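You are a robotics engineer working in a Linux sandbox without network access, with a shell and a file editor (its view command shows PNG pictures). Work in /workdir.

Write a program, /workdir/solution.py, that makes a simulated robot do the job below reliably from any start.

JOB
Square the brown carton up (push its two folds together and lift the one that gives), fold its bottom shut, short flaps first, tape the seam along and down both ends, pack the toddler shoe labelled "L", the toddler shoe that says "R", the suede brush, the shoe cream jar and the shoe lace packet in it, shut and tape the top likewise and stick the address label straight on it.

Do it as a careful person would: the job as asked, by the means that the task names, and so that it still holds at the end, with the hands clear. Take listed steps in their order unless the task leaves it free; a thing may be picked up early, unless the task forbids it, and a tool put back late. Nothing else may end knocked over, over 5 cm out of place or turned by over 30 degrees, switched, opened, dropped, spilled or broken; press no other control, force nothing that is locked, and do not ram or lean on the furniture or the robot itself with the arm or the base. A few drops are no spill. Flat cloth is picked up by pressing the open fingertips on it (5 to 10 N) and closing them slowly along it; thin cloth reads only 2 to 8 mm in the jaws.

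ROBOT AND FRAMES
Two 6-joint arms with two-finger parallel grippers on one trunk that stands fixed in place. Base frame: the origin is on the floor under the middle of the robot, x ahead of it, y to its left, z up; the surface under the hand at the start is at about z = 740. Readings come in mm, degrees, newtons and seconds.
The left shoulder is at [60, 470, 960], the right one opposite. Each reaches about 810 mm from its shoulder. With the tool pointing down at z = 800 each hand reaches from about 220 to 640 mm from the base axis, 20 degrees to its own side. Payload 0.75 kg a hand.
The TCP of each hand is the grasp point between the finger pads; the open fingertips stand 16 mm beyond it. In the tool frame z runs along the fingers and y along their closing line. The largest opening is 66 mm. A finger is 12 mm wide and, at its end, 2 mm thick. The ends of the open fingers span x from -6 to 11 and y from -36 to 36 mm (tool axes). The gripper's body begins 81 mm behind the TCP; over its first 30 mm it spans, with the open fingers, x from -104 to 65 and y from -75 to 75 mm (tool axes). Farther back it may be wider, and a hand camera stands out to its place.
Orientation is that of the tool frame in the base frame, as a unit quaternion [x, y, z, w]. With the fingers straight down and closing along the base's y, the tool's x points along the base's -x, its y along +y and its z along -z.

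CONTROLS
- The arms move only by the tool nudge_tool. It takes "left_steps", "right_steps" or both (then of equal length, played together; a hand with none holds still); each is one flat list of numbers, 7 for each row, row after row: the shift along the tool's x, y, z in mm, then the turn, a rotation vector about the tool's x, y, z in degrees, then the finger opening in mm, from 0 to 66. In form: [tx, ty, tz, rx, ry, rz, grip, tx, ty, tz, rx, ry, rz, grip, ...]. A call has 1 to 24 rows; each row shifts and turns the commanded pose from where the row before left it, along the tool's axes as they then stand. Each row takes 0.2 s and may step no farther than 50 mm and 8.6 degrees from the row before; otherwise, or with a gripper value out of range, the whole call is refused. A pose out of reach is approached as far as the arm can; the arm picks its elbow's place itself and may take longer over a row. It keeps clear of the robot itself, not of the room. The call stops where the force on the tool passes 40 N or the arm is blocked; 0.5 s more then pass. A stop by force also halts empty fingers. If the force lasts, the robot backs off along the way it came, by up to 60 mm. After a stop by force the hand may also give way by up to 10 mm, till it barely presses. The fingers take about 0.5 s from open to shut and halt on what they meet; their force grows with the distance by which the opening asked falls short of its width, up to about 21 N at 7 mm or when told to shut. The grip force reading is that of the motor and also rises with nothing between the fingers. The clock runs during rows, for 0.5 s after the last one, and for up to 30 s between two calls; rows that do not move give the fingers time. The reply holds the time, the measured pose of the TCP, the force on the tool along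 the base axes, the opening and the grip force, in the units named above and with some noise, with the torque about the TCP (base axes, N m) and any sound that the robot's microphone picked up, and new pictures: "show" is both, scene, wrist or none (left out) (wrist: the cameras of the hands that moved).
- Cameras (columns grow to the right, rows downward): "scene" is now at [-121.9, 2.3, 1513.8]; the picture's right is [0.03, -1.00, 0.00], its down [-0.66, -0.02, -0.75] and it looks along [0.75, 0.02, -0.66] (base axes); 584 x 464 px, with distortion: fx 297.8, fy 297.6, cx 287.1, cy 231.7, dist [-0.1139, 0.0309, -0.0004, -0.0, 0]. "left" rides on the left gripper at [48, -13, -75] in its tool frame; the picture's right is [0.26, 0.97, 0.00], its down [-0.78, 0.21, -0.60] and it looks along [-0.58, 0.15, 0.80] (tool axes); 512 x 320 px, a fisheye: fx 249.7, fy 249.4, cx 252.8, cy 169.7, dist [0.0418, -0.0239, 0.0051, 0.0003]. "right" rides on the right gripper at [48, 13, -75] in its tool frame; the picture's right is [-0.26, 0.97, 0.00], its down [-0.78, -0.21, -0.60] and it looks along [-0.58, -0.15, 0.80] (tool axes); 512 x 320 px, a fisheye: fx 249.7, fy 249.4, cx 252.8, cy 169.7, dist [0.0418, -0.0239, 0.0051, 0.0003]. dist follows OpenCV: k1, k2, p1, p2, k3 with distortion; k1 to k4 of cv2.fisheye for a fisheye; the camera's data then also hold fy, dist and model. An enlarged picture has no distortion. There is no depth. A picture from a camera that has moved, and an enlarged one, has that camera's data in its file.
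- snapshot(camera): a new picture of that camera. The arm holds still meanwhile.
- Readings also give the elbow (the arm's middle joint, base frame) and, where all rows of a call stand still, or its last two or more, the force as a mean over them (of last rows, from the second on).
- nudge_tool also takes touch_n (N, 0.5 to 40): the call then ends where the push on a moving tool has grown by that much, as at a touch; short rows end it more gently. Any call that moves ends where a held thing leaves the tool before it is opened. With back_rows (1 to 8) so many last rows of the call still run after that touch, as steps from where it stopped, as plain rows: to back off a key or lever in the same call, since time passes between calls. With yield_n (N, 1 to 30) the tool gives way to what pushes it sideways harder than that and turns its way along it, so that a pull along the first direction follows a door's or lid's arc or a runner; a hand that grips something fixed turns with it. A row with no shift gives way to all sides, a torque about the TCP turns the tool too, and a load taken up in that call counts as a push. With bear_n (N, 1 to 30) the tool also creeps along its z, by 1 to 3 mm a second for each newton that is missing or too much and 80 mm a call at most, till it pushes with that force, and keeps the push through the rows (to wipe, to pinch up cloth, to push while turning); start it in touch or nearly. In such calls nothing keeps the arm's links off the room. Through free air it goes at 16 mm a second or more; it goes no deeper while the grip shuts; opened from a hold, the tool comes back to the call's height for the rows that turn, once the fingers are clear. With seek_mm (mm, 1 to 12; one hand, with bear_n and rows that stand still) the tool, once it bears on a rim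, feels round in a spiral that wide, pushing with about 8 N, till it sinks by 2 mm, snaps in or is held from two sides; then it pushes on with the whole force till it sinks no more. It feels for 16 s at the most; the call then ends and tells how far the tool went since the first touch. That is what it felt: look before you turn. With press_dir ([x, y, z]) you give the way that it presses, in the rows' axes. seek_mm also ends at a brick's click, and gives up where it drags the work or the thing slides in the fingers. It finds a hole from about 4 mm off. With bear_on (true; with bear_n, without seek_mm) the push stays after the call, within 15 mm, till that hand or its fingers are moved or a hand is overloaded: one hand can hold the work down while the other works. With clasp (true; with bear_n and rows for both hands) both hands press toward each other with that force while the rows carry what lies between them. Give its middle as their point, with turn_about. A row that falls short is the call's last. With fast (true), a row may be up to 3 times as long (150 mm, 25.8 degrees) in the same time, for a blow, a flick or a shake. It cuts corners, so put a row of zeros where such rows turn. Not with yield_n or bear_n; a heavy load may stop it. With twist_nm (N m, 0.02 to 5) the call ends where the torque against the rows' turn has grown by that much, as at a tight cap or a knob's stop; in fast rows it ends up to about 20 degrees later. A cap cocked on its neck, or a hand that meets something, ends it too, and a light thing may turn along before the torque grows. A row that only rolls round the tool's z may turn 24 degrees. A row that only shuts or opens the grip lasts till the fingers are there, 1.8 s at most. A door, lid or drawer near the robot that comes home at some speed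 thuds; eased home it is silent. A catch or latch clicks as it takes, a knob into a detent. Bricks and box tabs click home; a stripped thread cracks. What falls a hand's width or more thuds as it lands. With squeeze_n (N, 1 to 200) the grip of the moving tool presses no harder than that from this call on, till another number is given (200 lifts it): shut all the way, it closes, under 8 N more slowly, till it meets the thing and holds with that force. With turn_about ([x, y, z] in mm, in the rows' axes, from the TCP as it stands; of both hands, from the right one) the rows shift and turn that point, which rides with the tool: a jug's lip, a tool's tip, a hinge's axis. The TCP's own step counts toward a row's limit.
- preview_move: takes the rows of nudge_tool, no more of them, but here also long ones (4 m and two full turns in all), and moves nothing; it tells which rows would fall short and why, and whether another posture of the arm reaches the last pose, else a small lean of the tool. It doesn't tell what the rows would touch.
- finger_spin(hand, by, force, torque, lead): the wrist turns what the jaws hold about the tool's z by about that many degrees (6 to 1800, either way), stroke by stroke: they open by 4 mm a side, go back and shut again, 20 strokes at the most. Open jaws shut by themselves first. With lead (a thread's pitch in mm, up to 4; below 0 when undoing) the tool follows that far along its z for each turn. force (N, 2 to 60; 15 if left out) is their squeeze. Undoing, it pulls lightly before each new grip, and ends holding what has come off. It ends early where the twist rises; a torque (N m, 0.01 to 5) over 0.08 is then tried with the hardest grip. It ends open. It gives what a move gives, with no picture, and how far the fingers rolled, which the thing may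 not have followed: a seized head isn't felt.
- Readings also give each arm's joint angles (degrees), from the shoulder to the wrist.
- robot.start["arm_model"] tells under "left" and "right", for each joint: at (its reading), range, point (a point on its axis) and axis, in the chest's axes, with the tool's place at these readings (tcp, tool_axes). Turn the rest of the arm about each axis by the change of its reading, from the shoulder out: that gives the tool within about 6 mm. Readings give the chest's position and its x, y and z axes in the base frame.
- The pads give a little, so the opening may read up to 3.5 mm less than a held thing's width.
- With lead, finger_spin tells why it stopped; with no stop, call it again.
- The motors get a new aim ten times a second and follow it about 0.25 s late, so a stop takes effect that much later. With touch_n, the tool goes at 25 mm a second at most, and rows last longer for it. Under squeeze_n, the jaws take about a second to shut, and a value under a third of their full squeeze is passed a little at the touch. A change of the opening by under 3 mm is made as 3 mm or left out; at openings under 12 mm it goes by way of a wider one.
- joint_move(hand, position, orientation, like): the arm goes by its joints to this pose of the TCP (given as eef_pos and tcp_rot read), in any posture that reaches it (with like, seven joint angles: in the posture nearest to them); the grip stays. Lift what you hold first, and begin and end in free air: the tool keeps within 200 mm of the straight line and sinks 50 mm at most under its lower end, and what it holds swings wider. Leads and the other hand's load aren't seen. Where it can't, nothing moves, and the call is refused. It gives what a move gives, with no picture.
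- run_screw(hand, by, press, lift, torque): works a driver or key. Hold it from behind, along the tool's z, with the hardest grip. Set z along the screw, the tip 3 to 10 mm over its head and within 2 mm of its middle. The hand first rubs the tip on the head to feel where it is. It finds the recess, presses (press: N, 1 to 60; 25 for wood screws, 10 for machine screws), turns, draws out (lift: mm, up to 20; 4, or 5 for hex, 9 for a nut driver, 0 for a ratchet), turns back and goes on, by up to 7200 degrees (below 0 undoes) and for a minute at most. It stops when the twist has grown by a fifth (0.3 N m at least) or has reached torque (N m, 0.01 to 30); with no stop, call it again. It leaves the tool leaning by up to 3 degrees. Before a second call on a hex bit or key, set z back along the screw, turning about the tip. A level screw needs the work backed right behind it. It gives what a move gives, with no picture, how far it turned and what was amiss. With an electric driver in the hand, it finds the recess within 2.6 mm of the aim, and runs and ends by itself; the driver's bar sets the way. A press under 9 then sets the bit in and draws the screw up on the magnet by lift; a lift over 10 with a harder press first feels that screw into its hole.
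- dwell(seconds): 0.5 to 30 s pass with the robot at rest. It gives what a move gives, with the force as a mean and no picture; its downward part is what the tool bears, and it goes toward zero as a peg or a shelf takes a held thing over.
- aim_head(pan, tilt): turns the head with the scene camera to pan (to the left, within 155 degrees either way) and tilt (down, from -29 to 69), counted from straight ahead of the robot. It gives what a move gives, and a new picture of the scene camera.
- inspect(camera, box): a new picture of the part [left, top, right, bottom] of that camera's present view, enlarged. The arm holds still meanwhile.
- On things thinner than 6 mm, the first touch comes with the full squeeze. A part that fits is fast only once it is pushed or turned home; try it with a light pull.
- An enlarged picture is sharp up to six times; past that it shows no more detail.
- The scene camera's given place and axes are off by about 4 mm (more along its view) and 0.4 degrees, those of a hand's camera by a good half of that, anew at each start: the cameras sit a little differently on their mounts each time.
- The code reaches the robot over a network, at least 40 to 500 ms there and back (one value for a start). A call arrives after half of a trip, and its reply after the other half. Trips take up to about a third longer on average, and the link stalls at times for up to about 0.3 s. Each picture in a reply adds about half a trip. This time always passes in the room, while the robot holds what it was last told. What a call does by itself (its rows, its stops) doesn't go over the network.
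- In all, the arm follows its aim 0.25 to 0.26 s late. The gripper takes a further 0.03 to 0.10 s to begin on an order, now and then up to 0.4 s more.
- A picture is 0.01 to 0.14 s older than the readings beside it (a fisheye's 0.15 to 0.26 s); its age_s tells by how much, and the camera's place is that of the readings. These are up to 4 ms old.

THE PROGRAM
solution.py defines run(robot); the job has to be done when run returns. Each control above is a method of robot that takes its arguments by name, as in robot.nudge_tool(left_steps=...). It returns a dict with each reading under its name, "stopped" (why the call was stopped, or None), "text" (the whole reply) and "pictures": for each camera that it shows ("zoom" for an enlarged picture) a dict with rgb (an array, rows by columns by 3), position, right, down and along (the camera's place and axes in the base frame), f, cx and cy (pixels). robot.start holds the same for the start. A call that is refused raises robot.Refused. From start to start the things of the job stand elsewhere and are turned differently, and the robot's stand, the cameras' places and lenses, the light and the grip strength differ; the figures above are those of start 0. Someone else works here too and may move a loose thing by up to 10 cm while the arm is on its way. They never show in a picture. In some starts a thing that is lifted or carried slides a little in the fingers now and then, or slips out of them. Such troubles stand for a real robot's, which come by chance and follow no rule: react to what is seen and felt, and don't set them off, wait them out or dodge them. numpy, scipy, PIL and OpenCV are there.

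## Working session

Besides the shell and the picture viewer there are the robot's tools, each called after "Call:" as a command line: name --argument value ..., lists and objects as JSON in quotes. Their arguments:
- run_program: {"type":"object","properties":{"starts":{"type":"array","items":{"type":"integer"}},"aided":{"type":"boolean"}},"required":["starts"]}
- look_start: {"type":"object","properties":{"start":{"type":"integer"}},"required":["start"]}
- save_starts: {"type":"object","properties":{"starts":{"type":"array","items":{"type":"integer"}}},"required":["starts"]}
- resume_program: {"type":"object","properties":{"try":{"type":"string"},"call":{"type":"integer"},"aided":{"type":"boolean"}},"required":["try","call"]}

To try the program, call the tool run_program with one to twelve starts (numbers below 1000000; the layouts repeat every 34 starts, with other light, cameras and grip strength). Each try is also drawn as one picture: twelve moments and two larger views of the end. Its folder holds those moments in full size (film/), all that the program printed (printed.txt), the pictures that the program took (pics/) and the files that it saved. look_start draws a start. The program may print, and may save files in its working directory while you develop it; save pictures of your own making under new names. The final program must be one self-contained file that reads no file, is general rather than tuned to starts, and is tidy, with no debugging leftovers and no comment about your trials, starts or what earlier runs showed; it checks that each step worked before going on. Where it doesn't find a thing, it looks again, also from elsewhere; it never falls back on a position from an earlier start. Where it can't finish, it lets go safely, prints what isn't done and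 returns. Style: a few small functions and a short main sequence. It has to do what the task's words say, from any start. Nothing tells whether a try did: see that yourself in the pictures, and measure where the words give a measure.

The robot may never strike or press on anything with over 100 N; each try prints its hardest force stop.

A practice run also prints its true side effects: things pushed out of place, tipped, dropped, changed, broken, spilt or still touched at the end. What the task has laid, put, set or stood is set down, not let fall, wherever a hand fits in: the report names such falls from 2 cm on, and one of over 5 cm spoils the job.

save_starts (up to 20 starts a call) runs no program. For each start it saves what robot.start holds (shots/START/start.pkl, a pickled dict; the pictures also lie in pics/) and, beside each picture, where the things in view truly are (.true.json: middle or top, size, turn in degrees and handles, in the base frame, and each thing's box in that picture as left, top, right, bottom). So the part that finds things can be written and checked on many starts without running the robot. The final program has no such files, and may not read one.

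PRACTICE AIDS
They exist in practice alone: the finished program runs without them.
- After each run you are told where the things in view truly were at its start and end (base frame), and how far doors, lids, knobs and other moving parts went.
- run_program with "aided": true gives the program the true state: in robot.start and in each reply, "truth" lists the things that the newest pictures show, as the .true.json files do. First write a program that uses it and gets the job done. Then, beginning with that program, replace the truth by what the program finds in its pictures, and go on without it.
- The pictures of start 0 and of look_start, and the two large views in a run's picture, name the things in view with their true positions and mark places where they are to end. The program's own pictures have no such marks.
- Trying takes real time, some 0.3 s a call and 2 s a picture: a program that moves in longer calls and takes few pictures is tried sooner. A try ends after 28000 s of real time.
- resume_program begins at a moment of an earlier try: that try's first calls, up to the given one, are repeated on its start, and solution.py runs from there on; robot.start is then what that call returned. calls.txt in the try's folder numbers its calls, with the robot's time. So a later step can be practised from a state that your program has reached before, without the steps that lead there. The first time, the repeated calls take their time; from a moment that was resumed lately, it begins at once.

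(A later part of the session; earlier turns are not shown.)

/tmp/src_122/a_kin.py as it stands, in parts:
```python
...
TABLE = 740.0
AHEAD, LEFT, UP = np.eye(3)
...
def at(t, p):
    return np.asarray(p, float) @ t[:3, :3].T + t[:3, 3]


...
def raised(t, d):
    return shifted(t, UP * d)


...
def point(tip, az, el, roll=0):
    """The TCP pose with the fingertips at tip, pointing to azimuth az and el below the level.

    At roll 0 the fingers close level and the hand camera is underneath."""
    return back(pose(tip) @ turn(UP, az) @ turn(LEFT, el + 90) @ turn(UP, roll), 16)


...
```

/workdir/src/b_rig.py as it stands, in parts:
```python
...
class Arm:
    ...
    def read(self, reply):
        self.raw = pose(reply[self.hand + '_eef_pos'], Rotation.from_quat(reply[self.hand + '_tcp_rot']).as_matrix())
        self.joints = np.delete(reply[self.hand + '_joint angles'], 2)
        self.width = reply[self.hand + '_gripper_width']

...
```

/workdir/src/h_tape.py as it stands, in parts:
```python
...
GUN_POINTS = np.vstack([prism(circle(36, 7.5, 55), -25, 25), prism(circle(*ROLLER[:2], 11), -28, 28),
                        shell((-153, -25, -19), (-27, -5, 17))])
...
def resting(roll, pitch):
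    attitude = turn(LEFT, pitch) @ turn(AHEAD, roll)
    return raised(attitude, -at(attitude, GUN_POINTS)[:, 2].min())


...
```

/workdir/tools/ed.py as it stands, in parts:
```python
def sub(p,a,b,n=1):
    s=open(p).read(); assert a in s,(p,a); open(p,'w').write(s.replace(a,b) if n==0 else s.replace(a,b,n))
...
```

```bash
cd /workdir; md5sum /tmp/final_122.py solution.py; wc -l src/*.py; cat src/h_tape.py
```

```text
379330dbdf051eea02cf27ea1220b806  /tmp/final_122.py
9862b56da40c5cf4ff6dc7fd69bb18f2  solution.py
   248 src/a_kin.py
   260 src/b_rig.py
   126 src/c_view.py
   121 src/d_cal.py
   111 src/e_things.py
   121 src/f_carton.py
   126 src/f_track.py
   275 src/g_fold.py
   364 src/h_tape.py
   259 src/i_pack.py
    86 src/j_plan.py
   282 src/k_main.py
  2379 total


# ---------------------------------------------------------------- the tape gun

GUN_HIGH, ROLLER, GUN_LEAN = 29, vec(142, -51.5, -1), 55
GUN_POINTS = np.vstack([prism(circle(36, 7.5, 55), -25, 25), prism(circle(*ROLLER[:2], 11), -28, 28),
                        shell((-153, -25, -19), (-27, -5, 17))])
HANDLE = np.vstack([prism(oblong(129 - 2 * x, 19.5 - 2 * y, -88.5, -16.8), z - 17.5, 17.5 - z)
                    for x, y, z in ((0, 4, 4), (4, 0, 4), (4, 4, 0), (1.7, 1.7, 1.7))])
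OVER_FAR_END = (-150, 30, 5, -35)
FAR_END = [(-146, -52, -8, 2), (-108, -45, -16, 5), (-96, -24, -19, 6), (-76, 14, -24, 7)]
FAR_CORNER = [(-138, -3, -12), (-132, 24, 4)]
NEAR_CORNER = [(126, 4, 30, 2), (148, 8, 50)]
NEAR_END = [(145, -15, 76), (104, -15, 76, 2), (96, -50, 66, 2)]
CUT = [(140, -36, 60), (138, -36, 32), (168, -5, 25), (160, 70, 15), (60, 70, 10)]


def gun_boxes(gun):
    roll = [box(gun @ move_by(36, 7.5) @ turn(UP, a), (-52, -24, -29), (52, 24, 26)) for a in (0, 45, 90, 135)]
    return roll + [box(gun, (-153, -27, -29), (-20, -5, 18)), box(gun, (30, -63, -29), (153, -10, 29))]


def on_gun(lean=GUN_LEAN, roll=180):
    """The hand on the handle, in the gun's frame."""
    return point((-47 + 16 * cos(lean), -15, -1 - 16 * sin(lean)), 0, lean, roll)


DRAWING = raised(on_gun(85, 0), 8)


def gun_at(work, s, h, tilt, t=0):
    """The gun with its roller s along the seam, h over it and t beside it, its nose tilted from upright toward the far end."""
    return work @ move_by(t, s, LID + h) @ turn(AHEAD, -tilt) @ turn(UP, 180) @ turn(LEFT, 90) @ pose(-ROLLER)


def on_nose(gun, tip=0, yaw=0, pull=0):
    """The gun turned by yaw about its nose, drawn back by pull and tipped up on it."""
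    nose = vec(148, -52, -GUN_HIGH)
    return gun @ pose(nose) @ turn(UP, yaw) @ move_by(-pull) @ turn(LEFT, tip) @ pose(-nose)


def tipping(gun):
    return [on_nose(gun, a, 0, 230 * (1 - cos(a))) for a in range(0, 57, 4)]


def carrying(gun, work):
    start, end = tipping(gun)[-1], gun_at(work, *OVER_FAR_END)
    return [raised(start, 25), raised(blend(start, end, 0.5), 25), end]


def gun_round(gun, work):
    """All that the gun goes through, from the table to the near end of the seam."""
    keys = [FAR_END[0], (-105, -25, -22), (0, 0, 12), NEAR_END[1]]
    return tipping(gun) + densely(carrying(gun, work) + [gun_at(work, *key) for key in keys])


def shifting(gun, goal):
    """The hand's way as it draws the gun over the table on its nose."""
    way = [gun] + [on_nose(t, 3) for t in densely([gun, goal], 5)] + [goal]
    return [t @ DRAWING for t in way]


def drawing_ease(rig, gun, place):
    """The least room that the gun, and the hand that draws it, have on their way to the place."""
    return min(room(-1, shifting(gun, place)) + 4, ease(rig, 'right', densely([gun, place])[1:], 50, DRAWING, GUN_POINTS, -6))


def ready_place(rig, gun, work):
    """Where the gun had best lie to be picked up: where it is, unless the hand cannot follow it from there."""
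    def eases(place):
        yield room(-1, [t @ on_gun() for t in gun_round(place, work)]) + 4
        yield clear_of_things(rig, at(place @ on_gun(), hand_points(50))) + 8
        way = tipping(place)[::2] + densely(carrying(place, work))
        yield clear_of_things(rig, np.vstack([at(t, GUN_POINTS) for t in way])) + 6
        yield 15 if place is gun else drawing_ease(rig, gun, place)
    others = [(7 + abs(yaw) / 8 + abs(pull) / 40 + aside / 30, shifted(on_nose(gun, 0, yaw, pull), -aside * LEFT))
              for yaw, pull, aside in product(range(-32, 17, 8), range(-40, 161, 40), (0, 30))]
    with rig.without('gun'):
        return best_place([(0, gun)] + others, eases)


def look_at_gun(rig):
    gun = raised(look_at(rig, 'right', 'gun'), GUN_HIGH)
    rig.gun_home = gun if rig.gun_home is None else rig.gun_home
    return gun


def grasp_gun(rig, way, width=22):
    """Takes the handle in a posture that suits the hand's whole way."""
    rig.go('right', [back(way[0], 90)] + way, grip=width + 28)
    rig.move(right=back(way[0], 52))
    rig.settle('right')
    rig.move(right=way[0], speed=60)
    rig.settle('right')
    expect(abs(rig.jaws('right', 0) - width) < 5, 'the handle of the tape gun is not in the fingers')


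def let_gun_go(rig, opening=45):
    rig.jaws('right', opening)
    rig.move(right=back(rig.right.aim, 100))


def shift_gun(rig, gun, goal):
    way = shifting(gun, goal)
    grasp_gun(rig, way)
    rig.move(right=way, speed=70, spin=20, rest=1)
    let_gun_go(rig)
    note(rig, 'gun', raised(goal, -GUN_HIGH))
    return look_at_gun(rig)


def gun_parts(view):
    """Handle, roll and hub, each with the image in which it stands out."""
    r, g, b = cv2.split(cv2.GaussianBlur(view.rgb, (0, 0), 0.8) + np.float32(12))
    red, vivid = np.clip(3 * (r - g) / (r + g) - 0.4, 0, 1), np.clip(2.5 * (r - b) / (r + b) - 0.3, 0, 1)
    return (HANDLE, red), (prism(circle(36.5, 9, 55), -24, 24), vivid), (prism(circle(36.5, 9, 38), 24), red)


def gun_held(rig):
    return rig.right.grip == 0 and rig.right.width > 15


def check_hold(rig):
    """Notes how the hand holds the gun, by its outlines in the hand's camera: the handle slides and pivots."""
    view, before = rig.snap('right'), rig.right.tcp @ inv(rig.hold)
    view.hidden[:] = 0
    pinch = vec(-45, -15, 0)
    placed = lambda z: before @ pose(pinch + z[:3] * (10, 2, 10)) @ turn(LEFT, 8 * z[3]) @ turn(UP, 5 * z[4]) @ pose(-pinch)
    gun, fitting = fit_outlines(view, gun_parts(view), placed, np.zeros(5), (14, 9, 5, 3, 2, 1.5), 3)
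    expect(gun_held(rig) and fitting > 0.3, 'the tape gun is not in the fingers')
    rig.hold = inv(gun) @ rig.right.tcp
    return gun


def lift_gun(rig, gun, work):
    """Tips the gun up on its nose before lifting it, so that it does not pivot in the fingers."""
    rig.hold = on_gun()
    rig.move(right=[t @ rig.hold for t in tipping(gun)], speed=80, spin=25)
    rig.right.burden = vec(*at(inv(rig.hold), (25, 0, -4)), 4)
    rig.move(right=[t @ rig.hold for t in carrying(gun, work)], speed=100, spin=30)
    check_hold(rig)


def bring_gun_back(rig, gun, work):
    """Takes the gun off the carton, wherever it is, to just over the place that it came from."""
    above, *way = carrying(gun, work)
    t, s, h = at(inv(work) @ rig.right.aim @ inv(rig.hold), ROLLER)
    if abs(t) < 50 and h < LID + 30 and s > -110:
        roll(rig, work, CUT[2:] if s > 110 else [(s, 50, 15, -30)], 90)
    try:
        rig.move(right=[t @ rig.hold for t in way[::-1] * int(abs(t) < 50) + [above]], speed=120, spin=35)
    except Trouble:
        if not gun_held(rig):
            raise
        rig.right.cargo = at(inv(rig.hold), GUN_POINTS)
        with rig.without('gun'):
            rig.go('right', [t @ rig.hold for t in [above] + tipping(gun)[::-1]])
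    with suppress(Trouble):
        check_hold(rig)
    expect(gun_held(rig), 'the tape gun is not in the fingers')
    rig.move(right=above @ rig.hold)
    rig.settle('right')


def put_gun(rig, gun, work):
    """Sets the gun down nose first where it came from, or notes that it has fallen."""
    try:
        expect(gun_held(rig), 'the tape gun is not in the fingers')
        bring_gun_back(rig, gun, work)
        rig.move(right=tipping(gun)[-1] @ rig.hold, speed=50)
        rig.right.unload()
        rig.move(right=[t @ rig.hold for t in tipping(gun)[::-1]], speed=80, spin=25, rest=1)
    except Trouble:
        if gun_held(rig):
            raise
        print('The tape gun has slipped out of the fingers.')
        rig.fallen_from = gun
    rig.right.unload()
    with suppress(Refusal):
        let_gun_go(rig)


def take_gun(rig, work):
    """Picks the gun up and gives the place that it came from."""
    recover_gun(rig)
    gun = look_at_gun(rig)
    ready = ready_place(rig, gun, work)
    if ready is not gun:
        gun = shift_gun(rig, gun, ready)
    grasp_gun(rig, [t @ on_gun() for t in gun_round(gun, work)])
    with or_else(lambda: put_gun(rig, gun, work)):
        lift_gun(rig, gun, work)
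        expect(at(rig.hold, (0, 0, 16))[2] < -7 + 2 * rig.fails, 'the tape gun has slid toward the fingertips')
    return gun


def roll(rig, work, keys, speed=40, force=0):
    way = [rig.right.pushing(gun_at(work, *key) @ rig.hold, -force * UP, at(inv(rig.hold), ROLLER)) for key in keys]
    rig.move(right=way, speed=speed, spin=25, rest=1)


def roll_down(rig, work):
    """Rolls down the near end, following the carton as it gives way; less far if the wall has made the gun droop in the jaws."""
    roll(rig, work, NEAR_END[:1], 60)
    shut, (high, low) = rig.right.width, np.array(NEAR_END[1:])
    roll(rig, work, [high], 35)
    roll(rig, work, [low + (high - low) * np.clip((rig.right.width - shut) / 2.6, 0, 1)], 35)


def roll_tape(rig, work):
    """Rolls the tape up the far end, along the seam and down the near end, and tears it off over the blade.

    The left hand makes way for the roller, and then bears on the seam again so that the carton resists the last push."""
    beside = lambda h, t=55, s=-10: work @ point((t, s, LID + h), 185, 30, 180)
    roll(rig, work, FAR_END[:1], 80)
    rig.settle('right')
    roll(rig, work, FAR_END[1:], 35)
    roll(rig, work, FAR_CORNER, 60)
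    check_hold(rig)
    roll(rig, work, [(-106, 19, 11)], 60)
    roll(rig, work, [(s, 11, 12, 4) for s in (-105, -75, -45, -15)], force=13)
    rig.move(left=[raised(rig.left.aim, 35), beside(25)])
    rig.move(left=beside(-14), speed=40)
    roll(rig, work, [(s, 11, 12, 4) for s in (15, 45, 75, 110)], force=13)
    roll(rig, work, NEAR_CORNER, 60)
    rig.move(left=[beside(8), beside(8, 3, -45), beside(-14 if rig.packed else -21, 3, -45)], speed=60)
    check_hold(rig)
    roll_down(rig, work)
    roll(rig, work, CUT[:2], 50)
    roll(rig, work, CUT[2:], 90)
    rig.move(left=[raised(rig.left.aim, 50), beside(120, 195)])


def tape_contrasts(view, face, stations):
    """How much the middle of a face differs in colour from its sides at these stations along it, in glare as in shade."""
    rgb = np.float32(cv2.GaussianBlur(view.rgb, (0, 0), 0.8))
    channels = cv2.split(np.log(rgb + 10) - 0.35 * np.log(275 - rgb))

    def patch(s, t):
        pixels = view.project(at(face, shell((t - 6, s - 3, 0), (t + 6, s + 3, 0), 3)))
        return np.median([view.sample(channel, pixels) for channel in channels], axis=1)

    return vec(*(np.fmin(*(size(patch(s, 11 * side) - patch(s, 40 * side)) for side in (1, -1))) for s in stations))


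def tape_on(rig):
    """Whether tape shows down both ends and along the seam; there, glare may hide it from one of the cameras."""
    lid = rig.carton.frame @ move_by(z=LID)
    near, far = (lid @ turn(UP, a) @ move_by(y=123.5) @ turn(AHEAD, -90) for a in (0, 180))
    front = rig.zoom(lid[:3, 3], 170)
    rig.go('right', [peering(-1, at(far, (0, 20, 0)), 160, lid @ point((0, 0, 0), 25, 50, -90))], grip=66)
    behind = rig.snap('right')
    ends = np.r_[tape_contrasts(front, near, (12, 30)), tape_contrasts(behind, far, (12, 30))]
    seam = np.fmax(*(tape_contrasts(view, lid, range(108, -109, -18)) for view in (front, behind)))
    return not (ends < 0.075).any() and (seam < 0.12).sum() < 4



# ---------------------------------------------------------------- a gun that has fallen

def resting(roll, pitch):
    attitude = turn(LEFT, pitch) @ turn(AHEAD, roll)
    return raised(attitude, -at(attitude, GUN_POINTS)[:, 2].min())


NOSE = prism([(60, -50), (60, 10), (150, -45), (150, -62)], -28, 20)
RESTS = resting(0, 0), resting(180, 0), resting(-90, -21), resting(90, -7)


def find_fallen(rig, view, x, y, reach):
    """The gun's pose in the way of resting that fits best near that place, and how sure that is."""
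    (handle, red), (tape, _), _ = gun_parts(view)
    like, edges = likeness(on_table(rig, view), 'gun', vec(x, y, TABLE))
    found = []
    for rest in RESTS:
        shape = [at(rest, body) for body in (handle, tape, NOSE)]
        for fill, guess in likely_places(view, like, shape, (x - reach, x + reach, y - reach, y + reach), range(-90, 91, 6))[:2]:
            place, share = fit_shape(view, edges, shape, guess)
            along_handle = view.project(at(place @ rest, shell((-145, -19, -2), (-45, -15, 2), 9)))
            found.append((place @ rest, fill * share * (0.1 + np.nanmean(np.r_[0, view.sample(red, along_handle)]))))
    return max(found, key=lambda f: f[1])


def look_for_fallen(rig):
    """Looks with the scene camera, then from close by where it seemed to be, and at need all over that side."""
    rig.park('right')
    gun, _ = find_fallen(rig, rig.zoom(vec(450, -350, TABLE + 30), 300), 450, -350, 240)
    rig.blocks['gun'] = gun_boxes(gun)
    for x, y in [gun[:2, 3]] + [(x, -y) for x, y in LOOKOUTS]:
        with suppress(Trouble):
            rig.go('right', [viewpoint(-1, vec(x, y, TABLE + 30), 280)], grip=66)
            gun, sure = find_fallen(rig, rig.snap('right'), x, y, 120)
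            if sure > 0.09:
                rig.blocks['gun'] = gun_boxes(gun)
                return gun
    raise Trouble('the tape gun is not to be found')


def by_tail(gun, tip=0, lean=90, roll=0):
    """The hand on the handle's tail, round which the gun pivots as it is tipped on its nose."""
    level = spot(*gun[:2, 3], yaw_of(gun), GUN_HIGH)
    tail = at(on_nose(level, tip, 0, -0.4 * tip), (-90, -17 * gun[2, 2], 0))
    return point(tail, yaw_of(gun), lean, roll) @ move_by(z=14)


def swinging_over(gun, goal, roll, way_round):
    """The hand's way: up till the gun hangs plumb, half round, and down along an arc that lays it on its other face."""
    upright, leaning = (pose(by_tail(goal)[:3, 3] + 250 * UP, by_tail(gun, 0, lean, roll)[:3, :3]) for lean in (90, 60))
    start, angle = by_tail(gun, 0, 90, roll), wrap(yaw_of(goal) - yaw_of(gun)) + 180 * way_round
    down = [raised(by_tail(goal, a, 85 - a / 2, roll + 180), 30 * (a > 70)) for a in range(80, 0, -10)]
    return [start, raised(start, 120), leaning] + [upright @ turn(UP, -a) for a in np.linspace(0, angle, 7)] + down


def turn_gun_over(rig, gun):
    def eases(way):
        yield room(-1, densely(way))
        yield clear_of_things(rig, at(pose(way[3][:3, 3]), shell((-90, -90, -250), (90, 90, 0)))) + 10
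        yield clear_of_things(rig, np.vstack([at(t, hand_points(50)) for t in way])) + 8

    ways = [((pull + aside) / 30, swinging_over(gun, shifted(rig.fallen_from, (-pull, -aside, 0)), roll, way_round))
            for pull, aside, roll, way_round in product((0, 30, 60), (0, 30, 60), (0, 180), (1, -1))]
    with rig.without('gun'):
        way = best_place(ways, eases)
    grasp_gun(rig, densely(way))
    rig.move(right=way, speed=80, spin=30, rest=1)
    let_go(rig, rig.right)
    let_gun_go(rig)


def rolling_over(gun, roll, way_round):
    """The hand's way as it rolls a gun that stands on edge far enough to sink on one of its faces."""
    handle, yaw = at(gun, (-70, -17, 0)), yaw_of(gun)
    turns = [pose(handle) @ turn(vec(cos(yaw), sin(yaw), 0), a * way_round) @ pose(-handle) for a in range(0, 56, 11)]
    return [raised(t @ point(handle - 12 * UP, yaw, 80, roll), TABLE - at(t @ gun, GUN_POINTS)[:, 2].min()) for t in turns]


def roll_gun_over(rig, gun):
    """Rolls it on its plate, or if there is no room for that on its other face."""
    ways = [(12 * (way_round * gun[2, 1] > 0), rolling_over(gun, roll, way_round)) for roll, way_round in product((0, 180), (1, -1))]
    with rig.without('gun'):
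        way = best_place(ways, lambda way: [ease(rig, 'right', way + [back(way[-1], 100)], 66)])
    grasp_gun(rig, way, 36)
    rig.move(right=way, speed=60, spin=25, rest=1)
    let_gun_go(rig, 66)


def astray(gun, place):
    return gap(gun, place) > 35 or size(twist(gun, place)) > 15


def recover_gun(rig):
    """If the gun has fallen, lays it on its plate again and draws it back to where it was taken from."""
    for _ in range(4):
        if rig.fallen_from is None:
            return
        gun = look_for_fallen(rig)
        if gun[2, 2] < 0.5:
            (turn_gun_over if gun[2, 2] < -0.5 else roll_gun_over)(rig, gun)
            continue
        note(rig, 'gun', raised(gun, -GUN_HIGH))
        if astray(gun, rig.fallen_from):
            shift_gun(rig, gun, rig.fallen_from)
        rig.fallen_from = None
    expect(rig.fallen_from is None, 'the tape gun does not lie flat')
```

```bash
cd /workdir; cat dev/g3.py; cat tools/mk.py; diff -r /tmp/src_122 src | grep -v '^[<>]' | head -40
```

```text
def gun_truth(g, tag):
    for e in g.robot.trace[::-1]:
        for t in e['r'].get('truth', []):
            if 'gun' in t['name']: log('   GUN', tag, e['n'], t['centre'], t['yaw'], t['tilt']); return t
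def find_fallen(rig, view, *a, f=find_fallen):
    gun, sure = f(rig, view, *a); log('   fallen', gun[:3, 3].round(), round(yaw_of(gun)), 'z %.1f y %.1f' % (gun[2, 2], gun[2, 1]), 'sure %.2f' % sure); gun_truth(rig, ''); return gun, sure
roll_gun_over, turn_gun_over = map(dev_logged, (roll_gun_over, turn_gun_over))
DROP = [None]
def bring_gun_back(rig, gun, work, f=bring_gun_back):
    if DROP[0] is None: return f(rig, gun, work)
    above, *way = carrying(gun, work); s, speed = DROP[0]
    rig.move(right=[t @ rig.hold for t in way[::-1] + [blend(above, way[0], s)]], speed=120, spin=35)
    rig.move(right=shifted(rig.right.aim, (-15, -15, -10)), speed=speed, grip=60); rig.right.unload(); rig.jaws('right', 0); raise Trouble('let go on purpose')
def dev_main(g):
    for DROP[0] in DROPS:
        work = g.carton.frame; gun = take_gun(g, work)
        with or_else(lambda: put_gun(g, gun, work)): put_gun(g, gun, work)
        log('recovered', attempt(g, 'lay flat', recover_gun)); mark('r')
DROPS = [(0.12, 120), (0.25, 60), (0.04, 150)]
"""mk.py exp.py [run[_start] mark]: build solution.py from src/ + dev/hook.py + experiment; mk.py final: src/ alone"""
import sys,pickle,glob,os
src=''.join(open(p).read() for p in sorted(glob.glob('/workdir/src/*.py')))
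if sys.argv[1]!='final':
    st=None; name=None
    if len(sys.argv)>2:
        r=sys.argv[2].split('_'); d=glob.glob('/workdir/runs/%03d_%s'%(int(r[0]),'start'+r[1] if len(r)>1 else '*'))[0]
        name=sys.argv[3]; st=pickle.load(open(d+'/states.pkl','rb'))[name]; print(os.path.basename(d),'call',st[0])
    src+=open('/workdir/dev/hook.py').read()+'\n'+''.join(open('/workdir/dev/'+p).read() for p in sys.argv[1].split(','))+'\nFROM = %r\nSTATE = %r\n'%(name,st)
compile(src,'s','exec')
open('/workdir/solution.py','w').write(src)
diff -r /tmp/src_122/b_rig.py src/b_rig.py
132c132
---
diff -r /tmp/src_122/f_track.py src/f_track.py
24,25c24,25
---
28c28,33
---
diff -r /tmp/src_122/h_tape.py src/h_tape.py
88c88
---
90c90
---
95c95
---
98,99c98,99
---
111a112,122
113c124
---
116,118d126
121,122c129,130
---
144a153,154
149a160
155,156c166,168
---
160a173,177
162c179,180
---
166a185
236a256,364
diff -r /tmp/src_122/k_main.py src/k_main.py
133a134
209c210
---
211c212
---
215c216
---
```

```bash
cd /workdir/src; cat > /tmp/e1.py <<'E'
exec(open('/workdir/tools/ed.py').read())
sub('h_tape.py', '''    return raised(attitude, -at(attitude, GUN_POINTS)[:, 2].min())
''', '''    return raised(attitude, -at(attitude, GUN_POINTS[GUN_POINTS[:, 0] > -25])[:, 2].min())
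''')
sub('h_tape.py', '''RESTS = resting(0, 0), resting(180, 0), resting(-90, -21), resting(90, -7)
''', '''RESTS = resting(0, 0), resting(180, 0), resting(-90, -21), resting(-90, -33)
''')
sub('h_tape.py', '''    return [raised(t @ point(handle - 12 * UP, yaw, 80, roll), TABLE - at(t @ gun, GUN_POINTS)[:, 2].min()) for t in turns]
''', '''    hand = point(handle - 12 * UP, yaw, 80, roll)
    return [hand] + [raised(t @ hand, TABLE - at(t @ gun, GUN_POINTS)[:, 2].min()) for t in turns]
''')
E
python3 /tmp/e1.py; cd ..; sed -i 's/^DROPS = .*/DROPS = [(0.25, 60), (0.04, 150)]/' dev/g3.py; python3 tools/mk.py u.py,g3.py 123_3422 tape1; grep -n "def best_place" -A16 src/*.py; grep -n "def ease" -A12 src/*.py; grep -n "def room" -A14 src/*.py; ls runs | tail -5
```

```text
123_start3422 call 190
src/j_plan.py:60:def best_place(places, eases):
src/j_plan.py-61-    """The place whose least ease, less its cost, is greatest; places are (cost, pose)."""
src/j_plan.py-62-    best, top = None, -np.inf
src/j_plan.py-63-    for cost, place in sorted(places, key=lambda p: p[0]):
src/j_plan.py-64-        merit = 15 - cost
src/j_plan.py-65-        for value in eases(place) if merit > top else ():
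src/j_plan.py-66-            merit = min(merit, value - cost)
src/j_plan.py-67-            if merit <= top:
src/j_plan.py-68-                break
src/j_plan.py-69-        if merit > top:
src/j_plan.py-70-            best, top = place, merit
src/j_plan.py-71-    return best
src/j_plan.py-72-
src/j_plan.py-73-
src/j_plan.py-74-def choose_work_place(rig, height, usual, eases):
src/j_plan.py-75-    places = [(abs(x - usual[0]) / 15 + abs(y - usual[1]) / 30 + abs(yaw - yaw_of(USUAL)) / 3, spot(x, y, yaw, height))
src/j_plan.py-76-              for x, y, yaw in product(range(345, 416, 10), range(-55, 126, 15), range(46, 71, 4))]
src/h_tape.py:70:    def eases(place):
src/h_tape.py-71-        yield room(-1, [t @ on_gun() for t in gun_round(place, work)]) + 4
src/h_tape.py-72-        yield clear_of_things(rig, at(place @ on_gun(), hand_points(50))) + 8
src/h_tape.py-73-        way = tipping(place)[::2] + densely(carrying(place, work))
src/h_tape.py-74-        yield clear_of_things(rig, np.vstack([at(t, GUN_POINTS) for t in way])) + 6
src/h_tape.py-75-        yield 15 if place is gun else drawing_ease(rig, gun, place)
src/h_tape.py-76-    others = [(7 + abs(yaw) / 8 + abs(pull) / 40 + aside / 30, shifted(on_nose(gun, 0, yaw, pull), -aside * LEFT))
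src/h_tape.py-77-              for yaw, pull, aside in product(range(-32, 17, 8), range(-40, 161, 40), (0, 30))]
src/h_tape.py-78-    with rig.without('gun'):
src/h_tape.py-79-        return best_place([(0, gun)] + others, eases)
src/h_tape.py-80-
src/h_tape.py-81-
src/h_tape.py-82-def look_at_gun(rig):
--
src/h_tape.py:315:    def eases(way):
src/h_tape.py-316-        yield room(-1, densely(way))
src/h_tape.py-317-        yield clear_of_things(rig, at(pose(way[3][:3, 3]), shell((-90, -90, -250), (90, 90, 0)))) + 10
src/h_tape.py-318-        yield clear_of_things(rig, np.vstack([at(t, hand_points(50)) for t in way])) + 8
src/h_tape.py-319-
src/h_tape.py-320-    ways = [((pull + aside) / 30, swinging_over(gun, shifted(rig.fallen_from, (-pull, -aside, 0)), roll, way_round))
src/h_tape.py-321-            for pull, aside, roll, way_round in product((0, 30, 60), (0, 30, 60), (0, 180), (1, -1))]
src/h_tape.py-322-    with rig.without('gun'):
src/h_tape.py-323-        way = best_place(ways, eases)
src/h_tape.py-324-    grasp_gun(rig, densely(way))
src/h_tape.py-325-    rig.move(right=way, speed=80, spin=30, rest=1)
src/h_tape.py-326-    let_go(rig, rig.right)
src/h_tape.py-327-    let_gun_go(rig)
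--
src/i_pack.py:138:    def eases(way):
src/i_pack.py-139-        opening, hand, end = way
src/i_pack.py-140-        there = shifted(place, (end - hand)[:3, 3] * (1, 1, 0))
src/i_pack.py-141-        yield ease(rig, 'left', drawing_path(hand, end), opening, least=-6)
src/i_pack.py-142-        yield clear_of_things(rig, corners([thing_box(kind, there)], 20)) + 5
src/i_pack.py-143-        yield max(0, distance(there[None, :3, 3], rig.blocks['carton']) - 30) / 4
src/i_pack.py-144-
src/i_pack.py-145-    with rig.without(name):
src/i_pack.py-146-        way = best_place(list(drawings(kind, place)), eases)
src/i_pack.py-147-        return min(eases(way)), *way
src/i_pack.py-148-
src/i_pack.py-149-
src/i_pack.py-150-def draw_in(rig, name):
--
src/i_pack.py:199:    def eases(plan):
src/i_pack.py-200-        goal, az = plan
src/i_pack.py-201-        yield clear_of_things(rig, np.vstack([at(t, GRIPPER_POINTS) for t in laying(goal, az)])) + 3
src/i_pack.py-202-        yield room(1, [dab(goal, 25, 0, 90), dab(goal, 48, -22), dab(goal, -48, -22)]) + 3
src/i_pack.py-203-        yield room(-1, densely(peeling(label, az) + laying(goal, az), 2)) + 3
src/i_pack.py-204-        with rig.without('label'):
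src/i_pack.py-205-            yield ease(rig, 'right', peeling(label, az), 26)
src/i_pack.py-206-    goals = [(cost + abs(s) / 16, work @ move_by(t, s, LID) @ turn(UP, yaw))
src/i_pack.py-207-             for cost, t, yaw in ((0, -42, -90), (13, -22, 0)) for s in range(-50, 26, 15)]
src/i_pack.py-208-    return best_place([(cost + abs(az - 50) / 15, (goal, az)) for cost, goal in goals for az in range(10, 91, 10)], eases)
src/i_pack.py-209-
src/i_pack.py-210-
src/i_pack.py-211-def take_label(rig, label, goal, az):
--
src/j_plan.py:12:def ease(rig, hand, path, width=0, hold=pose(), cargo=(), least=0):
src/j_plan.py-13-    """The least room that this way of the hand, or of the cargo it holds, has to joint limits (degrees) and to things (mm)."""
src/j_plan.py-14-    points = np.vstack([at(hold, hand_points(width)), np.reshape(cargo, (-1, 3))])
src/j_plan.py-15-    return min(room(SIDE[hand], [t @ hold for t in path]), clear_of_things(rig, np.vstack([at(t, points) for t in path])) - least)
src/j_plan.py-16-
src/j_plan.py-17-
src/j_plan.py-18-def shutting_eases(rig, work):
src/j_plan.py-19-    """The room for each of the tightest moves that shut and tape the carton where it stands."""
src/j_plan.py-20-    yield clear_of_things(rig, corners(panels(work, flaps(), flaps(-8, -8, -8, -8)), 25)) - 10
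src/j_plan.py-21-    yield 2 * room(-1, [gun_at(work, *key) @ on_gun() for key in FAR_END + FAR_CORNER]) - 28
src/j_plan.py-22-    for keys in (NEAR_CORNER + NEAR_END + CUT, [OVER_FAR_END] + FAR_END + FAR_CORNER + [(0, 0, 12)]):
src/j_plan.py-23-        yield ease(rig, 'right', [gun_at(work, *key) for key in keys], 22, on_gun(), GUN_POINTS, -4)
src/j_plan.py-24-    for hand, side in SIDE.items():
--
src/k_main.py:25:    def eases(place):
src/k_main.py-26-        yield distance(at(place @ on_gun(85, 0), hand_points(50)), [carton]) + 8
src/k_main.py-27-        yield 15 if place is gun else drawing_ease(rig, gun, place)
src/k_main.py-28-
src/k_main.py-29-    with rig.without('gun'):
src/k_main.py-30-        aside = best_place([(0, gun)] + [(8 + d / 20, shifted(gun, -d * LEFT)) for d in range(30, 111, 10)], eases)
src/k_main.py-31-    if aside is not gun:
src/k_main.py-32-        shift_gun(rig, gun, aside)
src/k_main.py-33-
src/k_main.py-34-
src/k_main.py-35-def square_up(rig):
src/k_main.py-36-    """Draws the flat carton to where there is room for it, and opens it into a tube."""
src/k_main.py-37-    rig.work = choose_work_place(rig, ON_FLAPS, USUAL[:2, 3], lambda work: shutting_eases(rig, work))
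src/a_kin.py:247:def room(side, path):
src/a_kin.py-248-    return max((r for r, _ in tracks(side, path)), default=-99)
127_start3422
128_start3422
129_start3422
130_start3422
131_start3422
```

Call:
resume_program --try "123_start3422" --call 190 --aided true

```text
start 3422: the program ran to its end; ended at 526 s after 105 calls; force stops 6, the hardest at 50 N; side effects: pc carton front bottom is still touched; picture: runs/132_start3422/film.png
truly, at the start (base frame, mm): brown carton middle [406.0, 71.0, 742.0], turned -89.0 degrees; toddler shoe middle [349.0, 369.0, 762.0], turned -9.0 degrees; brown carton inside top [362.0, 70.0, 828.0], turned -89.0 degrees; toddler shoe middle [366.0, 276.0, 762.0], turned 0.0 degrees; suede brush middle [504.0, 261.0, 754.0], turned -102.0 degrees; shoe cream jar middle [492.0, 434.0, 759.0], turned 140.0 degrees; shoe lace packet middle [605.0, 307.0, 751.0], turned 111.0 degrees; address label middle [601.0, -538.0, 815.0], turned -60.0 degrees; brown carton back bottom flap middle [316.0, -101.0, 752.0], turned to 0.0 degrees (shut 90.0, open 0.0); brown carton back wall middle [410.0, -99.0, 752.0], turned to 178.0 degrees (shut 90.0, open 0.0); brown carton front bottom flap middle [313.0, 69.0, 742.0], turned to 0.0 degrees (shut 90.0, open 0.0); brown carton left bottom flap middle [316.0, 104.0, 749.0], turned to 0.0 degrees (shut 90.0, open 0.0); brown carton left wall middle [406.0, 106.0, 749.0], turned to 2.0 degrees (shut 90.0, open 0.0); brown carton back top flap middle [504.0, -97.0, 752.0], turned to 0.0 degrees (shut 90.0, open 0.0); brown carton left top flap middle [496.0, 108.0, 749.0], turned to 0.0 degrees (shut 90.0, open 0.0); brown carton front top flap middle [500.0, 73.0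, 742.0], turned to 0.0 degrees (shut 90.0, open 0.0)
truly, at the end (base frame, mm): brown carton middle [352.0, -74.0, 876.0], turned -26.0 degrees; toddler shoe middle [349.0, 369.0, 762.0], turned -9.0 degrees; brown carton inside top [390.0, 4.0, 921.0], turned -26.0 degrees; toddler shoe middle [366.0, 276.0, 762.0], turned 0.0 degrees; suede brush middle [503.0, 265.0, 754.0], turned -103.0 degrees; shoe cream jar middle [492.0, 434.0, 759.0], turned 140.0 degrees; shoe lace packet middle [605.0, 307.0, 751.0], turned 111.0 degrees; address label middle [601.0, -538.0, 815.0], turned -60.0 degrees; brown carton front top flap middle [351.0, -77.0, 783.0], turned to -4.6 degrees (shut 90.0, open 0.0); red tape gun middle [378.0, -176.0, 789.0], turned -30.0 degrees; brown carton front bottom flap middle [371.0, -35.0, 927.0], turned to 90.1 degrees (shut 90.0, open 0.0); brown carton left bottom flap middle [322.0, 36.0, 923.0], turned to 89.8 degrees (shut 90.0, open 0.0); brown carton left wall middle [284.0, 56.0, 876.0], turned to 87.7 degrees (shut 90.0, open 0.0); brown carton left top flap middle [284.0, 57.0, 786.0], turned to 0.0 degrees (shut 90.0, open 0.0); brown carton right bottom flap middle [464.0, -30.0, 923.0], turned to 89.8 degrees (shut 90.0, open 0.0); brown carton back bottom flap middle [415.0, 41.0, 927.0], turned to 90.1 degrees (shut 90.0, open 0.0)
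truly, parts that move: brown carton back bottom flap turns from 90 (shut) to 0 (open) degrees: 0 at the start, 0 to 90.3 on the way, 90.1 at the end; brown carton back wall turns from 90 (shut) to 0 (open) degrees: 178 at the start, 92.3 to 178 on the way, 92.3 at the end; brown carton front bottom flap turns from 90 (shut) to 0 (open) degrees: 0 at the start, 0 to 90.2 on the way, 90.1 at the end; brown carton left bottom flap turns from 90 (shut) to 0 (open) degrees: 0 at the start, 0 to 90 on the way, 89.8 at the end; brown carton left wall turns from 90 (shut) to 0 (open) degrees: 2 at the start, 2 to 87.7 on the way, 87.7 at the end; brown carton back top flap turns from 90 (shut) to 0 (open) degrees: 0 at the start, 0 to 1.6 on the way, 0.9 at the end; brown carton left top flap turns from 90 (shut) to 0 (open) degrees: 0 at the start, 0 to 0 on the way, 0 at the end; brown carton front top flap turns from 90 (shut) to 0 (open) degrees: 0 at the start, -5.9 to 3.5 on the way, -4.6 at the end
```

```bash
cd /workdir; cut -c1-170 runs/132*/log.txt | head -90
```

```text
   n ['look_closely'] gun (506 -314 6) moved 0 err [-0.1  2.2  0.8]
  !! The tape gun has slipped out of the fingers.
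   fallen [ 372. -156.  789.] -31 z 0.0 y -0.9 sure 0.19
   GUN  204 [384.0, -165.0, 789.0] -32.0 90
   fallen [ 372. -157.  789.] -31 z 0.0 y -0.9 sure 0.23
   GUN  208 [384.0, -165.0, 789.0] -32.0 90
   > roll_gun_over (372 -156 -31)
   #213 STOP ['roll_gun_over', 'grasp_gun', 'go', 'swing'] stopped (right hand): the force on the tool passed its limit at 43 N (the readings are from after the stop); th
  !! Trouble while trying to lay flat: stopped (right hand): the force on the tool passed its limit at 43 N (the readings are from after the stop); the commanded pose is 
  !f ['_run_code', 'look_at_carton'] a 0.88 (379 -5 64) moved 12 err [1.4 2.8 0.4] [90 90 90 90] sh -2.8
   fallen [ 373. -171.  789.] -29 z 0.0 y -0.9 sure 0.31
   GUN  222 [378.0, -176.0, 789.0] -30.0 90
   fallen [ 376. -172.  789.] -29 z 0.0 y -0.9 sure 0.24
   GUN  224 [378.0, -176.0, 789.0] -30.0 90
   > roll_gun_over (376 -172 -29)
   #231 STOP ['roll_gun_over', 'grasp_gun', 'settle', 'move'] stopped in row 2 (right hand): the force on the tool passed its limit at 50 N (the readings are from after t
  !! Trouble while trying to lay flat: stopped in row 2 (right hand): the force on the tool passed its limit at 50 N (the readings are from after the stop); the commanded
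   f ['_run_code', 'look_at_carton'] a 0.90 (382 -1 64) moved 4 err [0.3 3.9 0.8] [90 90 90 90] sh -2.8
   fallen [ 373. -171.  789.] -29 z 0.0 y -0.9 sure 0.30
   GUN  239 [378.0, -176.0, 789.0] -30.0 90
   fallen [ 378. -174.  789.] -29 z 0.0 y -0.9 sure 0.29
   GUN  241 [378.0, -176.0, 789.0] -30.0 90
   > roll_gun_over (378 -173 -29)
   #245 STOP ['roll_gun_over', 'grasp_gun', 'settle', 'move'] stopped in row 1 (right hand): the force on the tool passed its limit at 45 N (the readings are from after t
  !! Trouble while trying to lay flat: stopped in row 1 (right hand): the force on the tool passed its limit at 45 N (the readings are from after the stop); the commanded
   f ['_run_code', 'look_at_carton'] a 0.90 (385 -1 64) moved 2 err [-0.2  2.4  0.2] [90 90 90 90] sh -2.7
   fallen [ 373. -171.  789.] -29 z 0.0 y -0.9 sure 0.30
   GUN  252 [378.0, -176.0, 789.0] -30.0 90
   fallen [ 378. -174.  789.] -29 z 0.0 y -0.9 sure 0.28
   GUN  254 [378.0, -176.0, 789.0] -30.0 90
   > roll_gun_over (377 -173 -29)
   #262 STOP ['roll_gun_over', 'grasp_gun', 'settle', 'move'] stopped in row 2 (right hand): the force on the tool passed its limit at 43 N (the readings are from after t
  !! Trouble while trying to lay flat: stopped in row 2 (right hand): the force on the tool passed its limit at 43 N (the readings are from after the stop); the commanded
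   f ['_run_code', 'look_at_carton'] a 0.89 (387 -1 64) moved 1 err [-0.1  2.5  0.4] [90 90 90 90] sh -2.8
   fallen [ 374. -171.  789.] -29 z 0.0 y -0.9 sure 0.31
   GUN  270 [378.0, -176.0, 789.0] -30.0 90
   fallen [ 378. -174.  789.] -29 z 0.0 y -0.9 sure 0.29
   GUN  272 [378.0, -176.0, 789.0] -30.0 90
   > roll_gun_over (378 -173 -29)
   #279 STOP ['roll_gun_over', 'grasp_gun', 'settle', 'move'] stopped in row 2 (right hand): the force on the tool passed its limit at 45 N (the readings are from after t
  !! Trouble while trying to lay flat: stopped in row 2 (right hand): the force on the tool passed its limit at 45 N (the readings are from after the stop); the commanded
recovered False
== r call 284 t 510.4 real 116 cpu 9
   fallen [ 374. -171.  789.] -29 z 0.0 y -0.9 sure 0.31
   GUN  286 [378.0, -176.0, 789.0] -30.0 90
   fallen [ 378. -174.  789.] -29 z 0.0 y -0.9 sure 0.29
   GUN  288 [378.0, -176.0, 789.0] -30.0 90
   > roll_gun_over (378 -173 -29)
   #295 STOP ['roll_gun_over', 'grasp_gun', 'settle', 'move'] stopped in row 2 (right hand): the force on the tool passed its limit at 45 N (the readings are from after t
FAIL Trouble('stopped in row 2 (right hand): the force on the tool passed its limit at 45 N (the readings are from after the stop); the commanded pose is now the measured
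== end call 295 t 526.2 real 129 cpu 11
```

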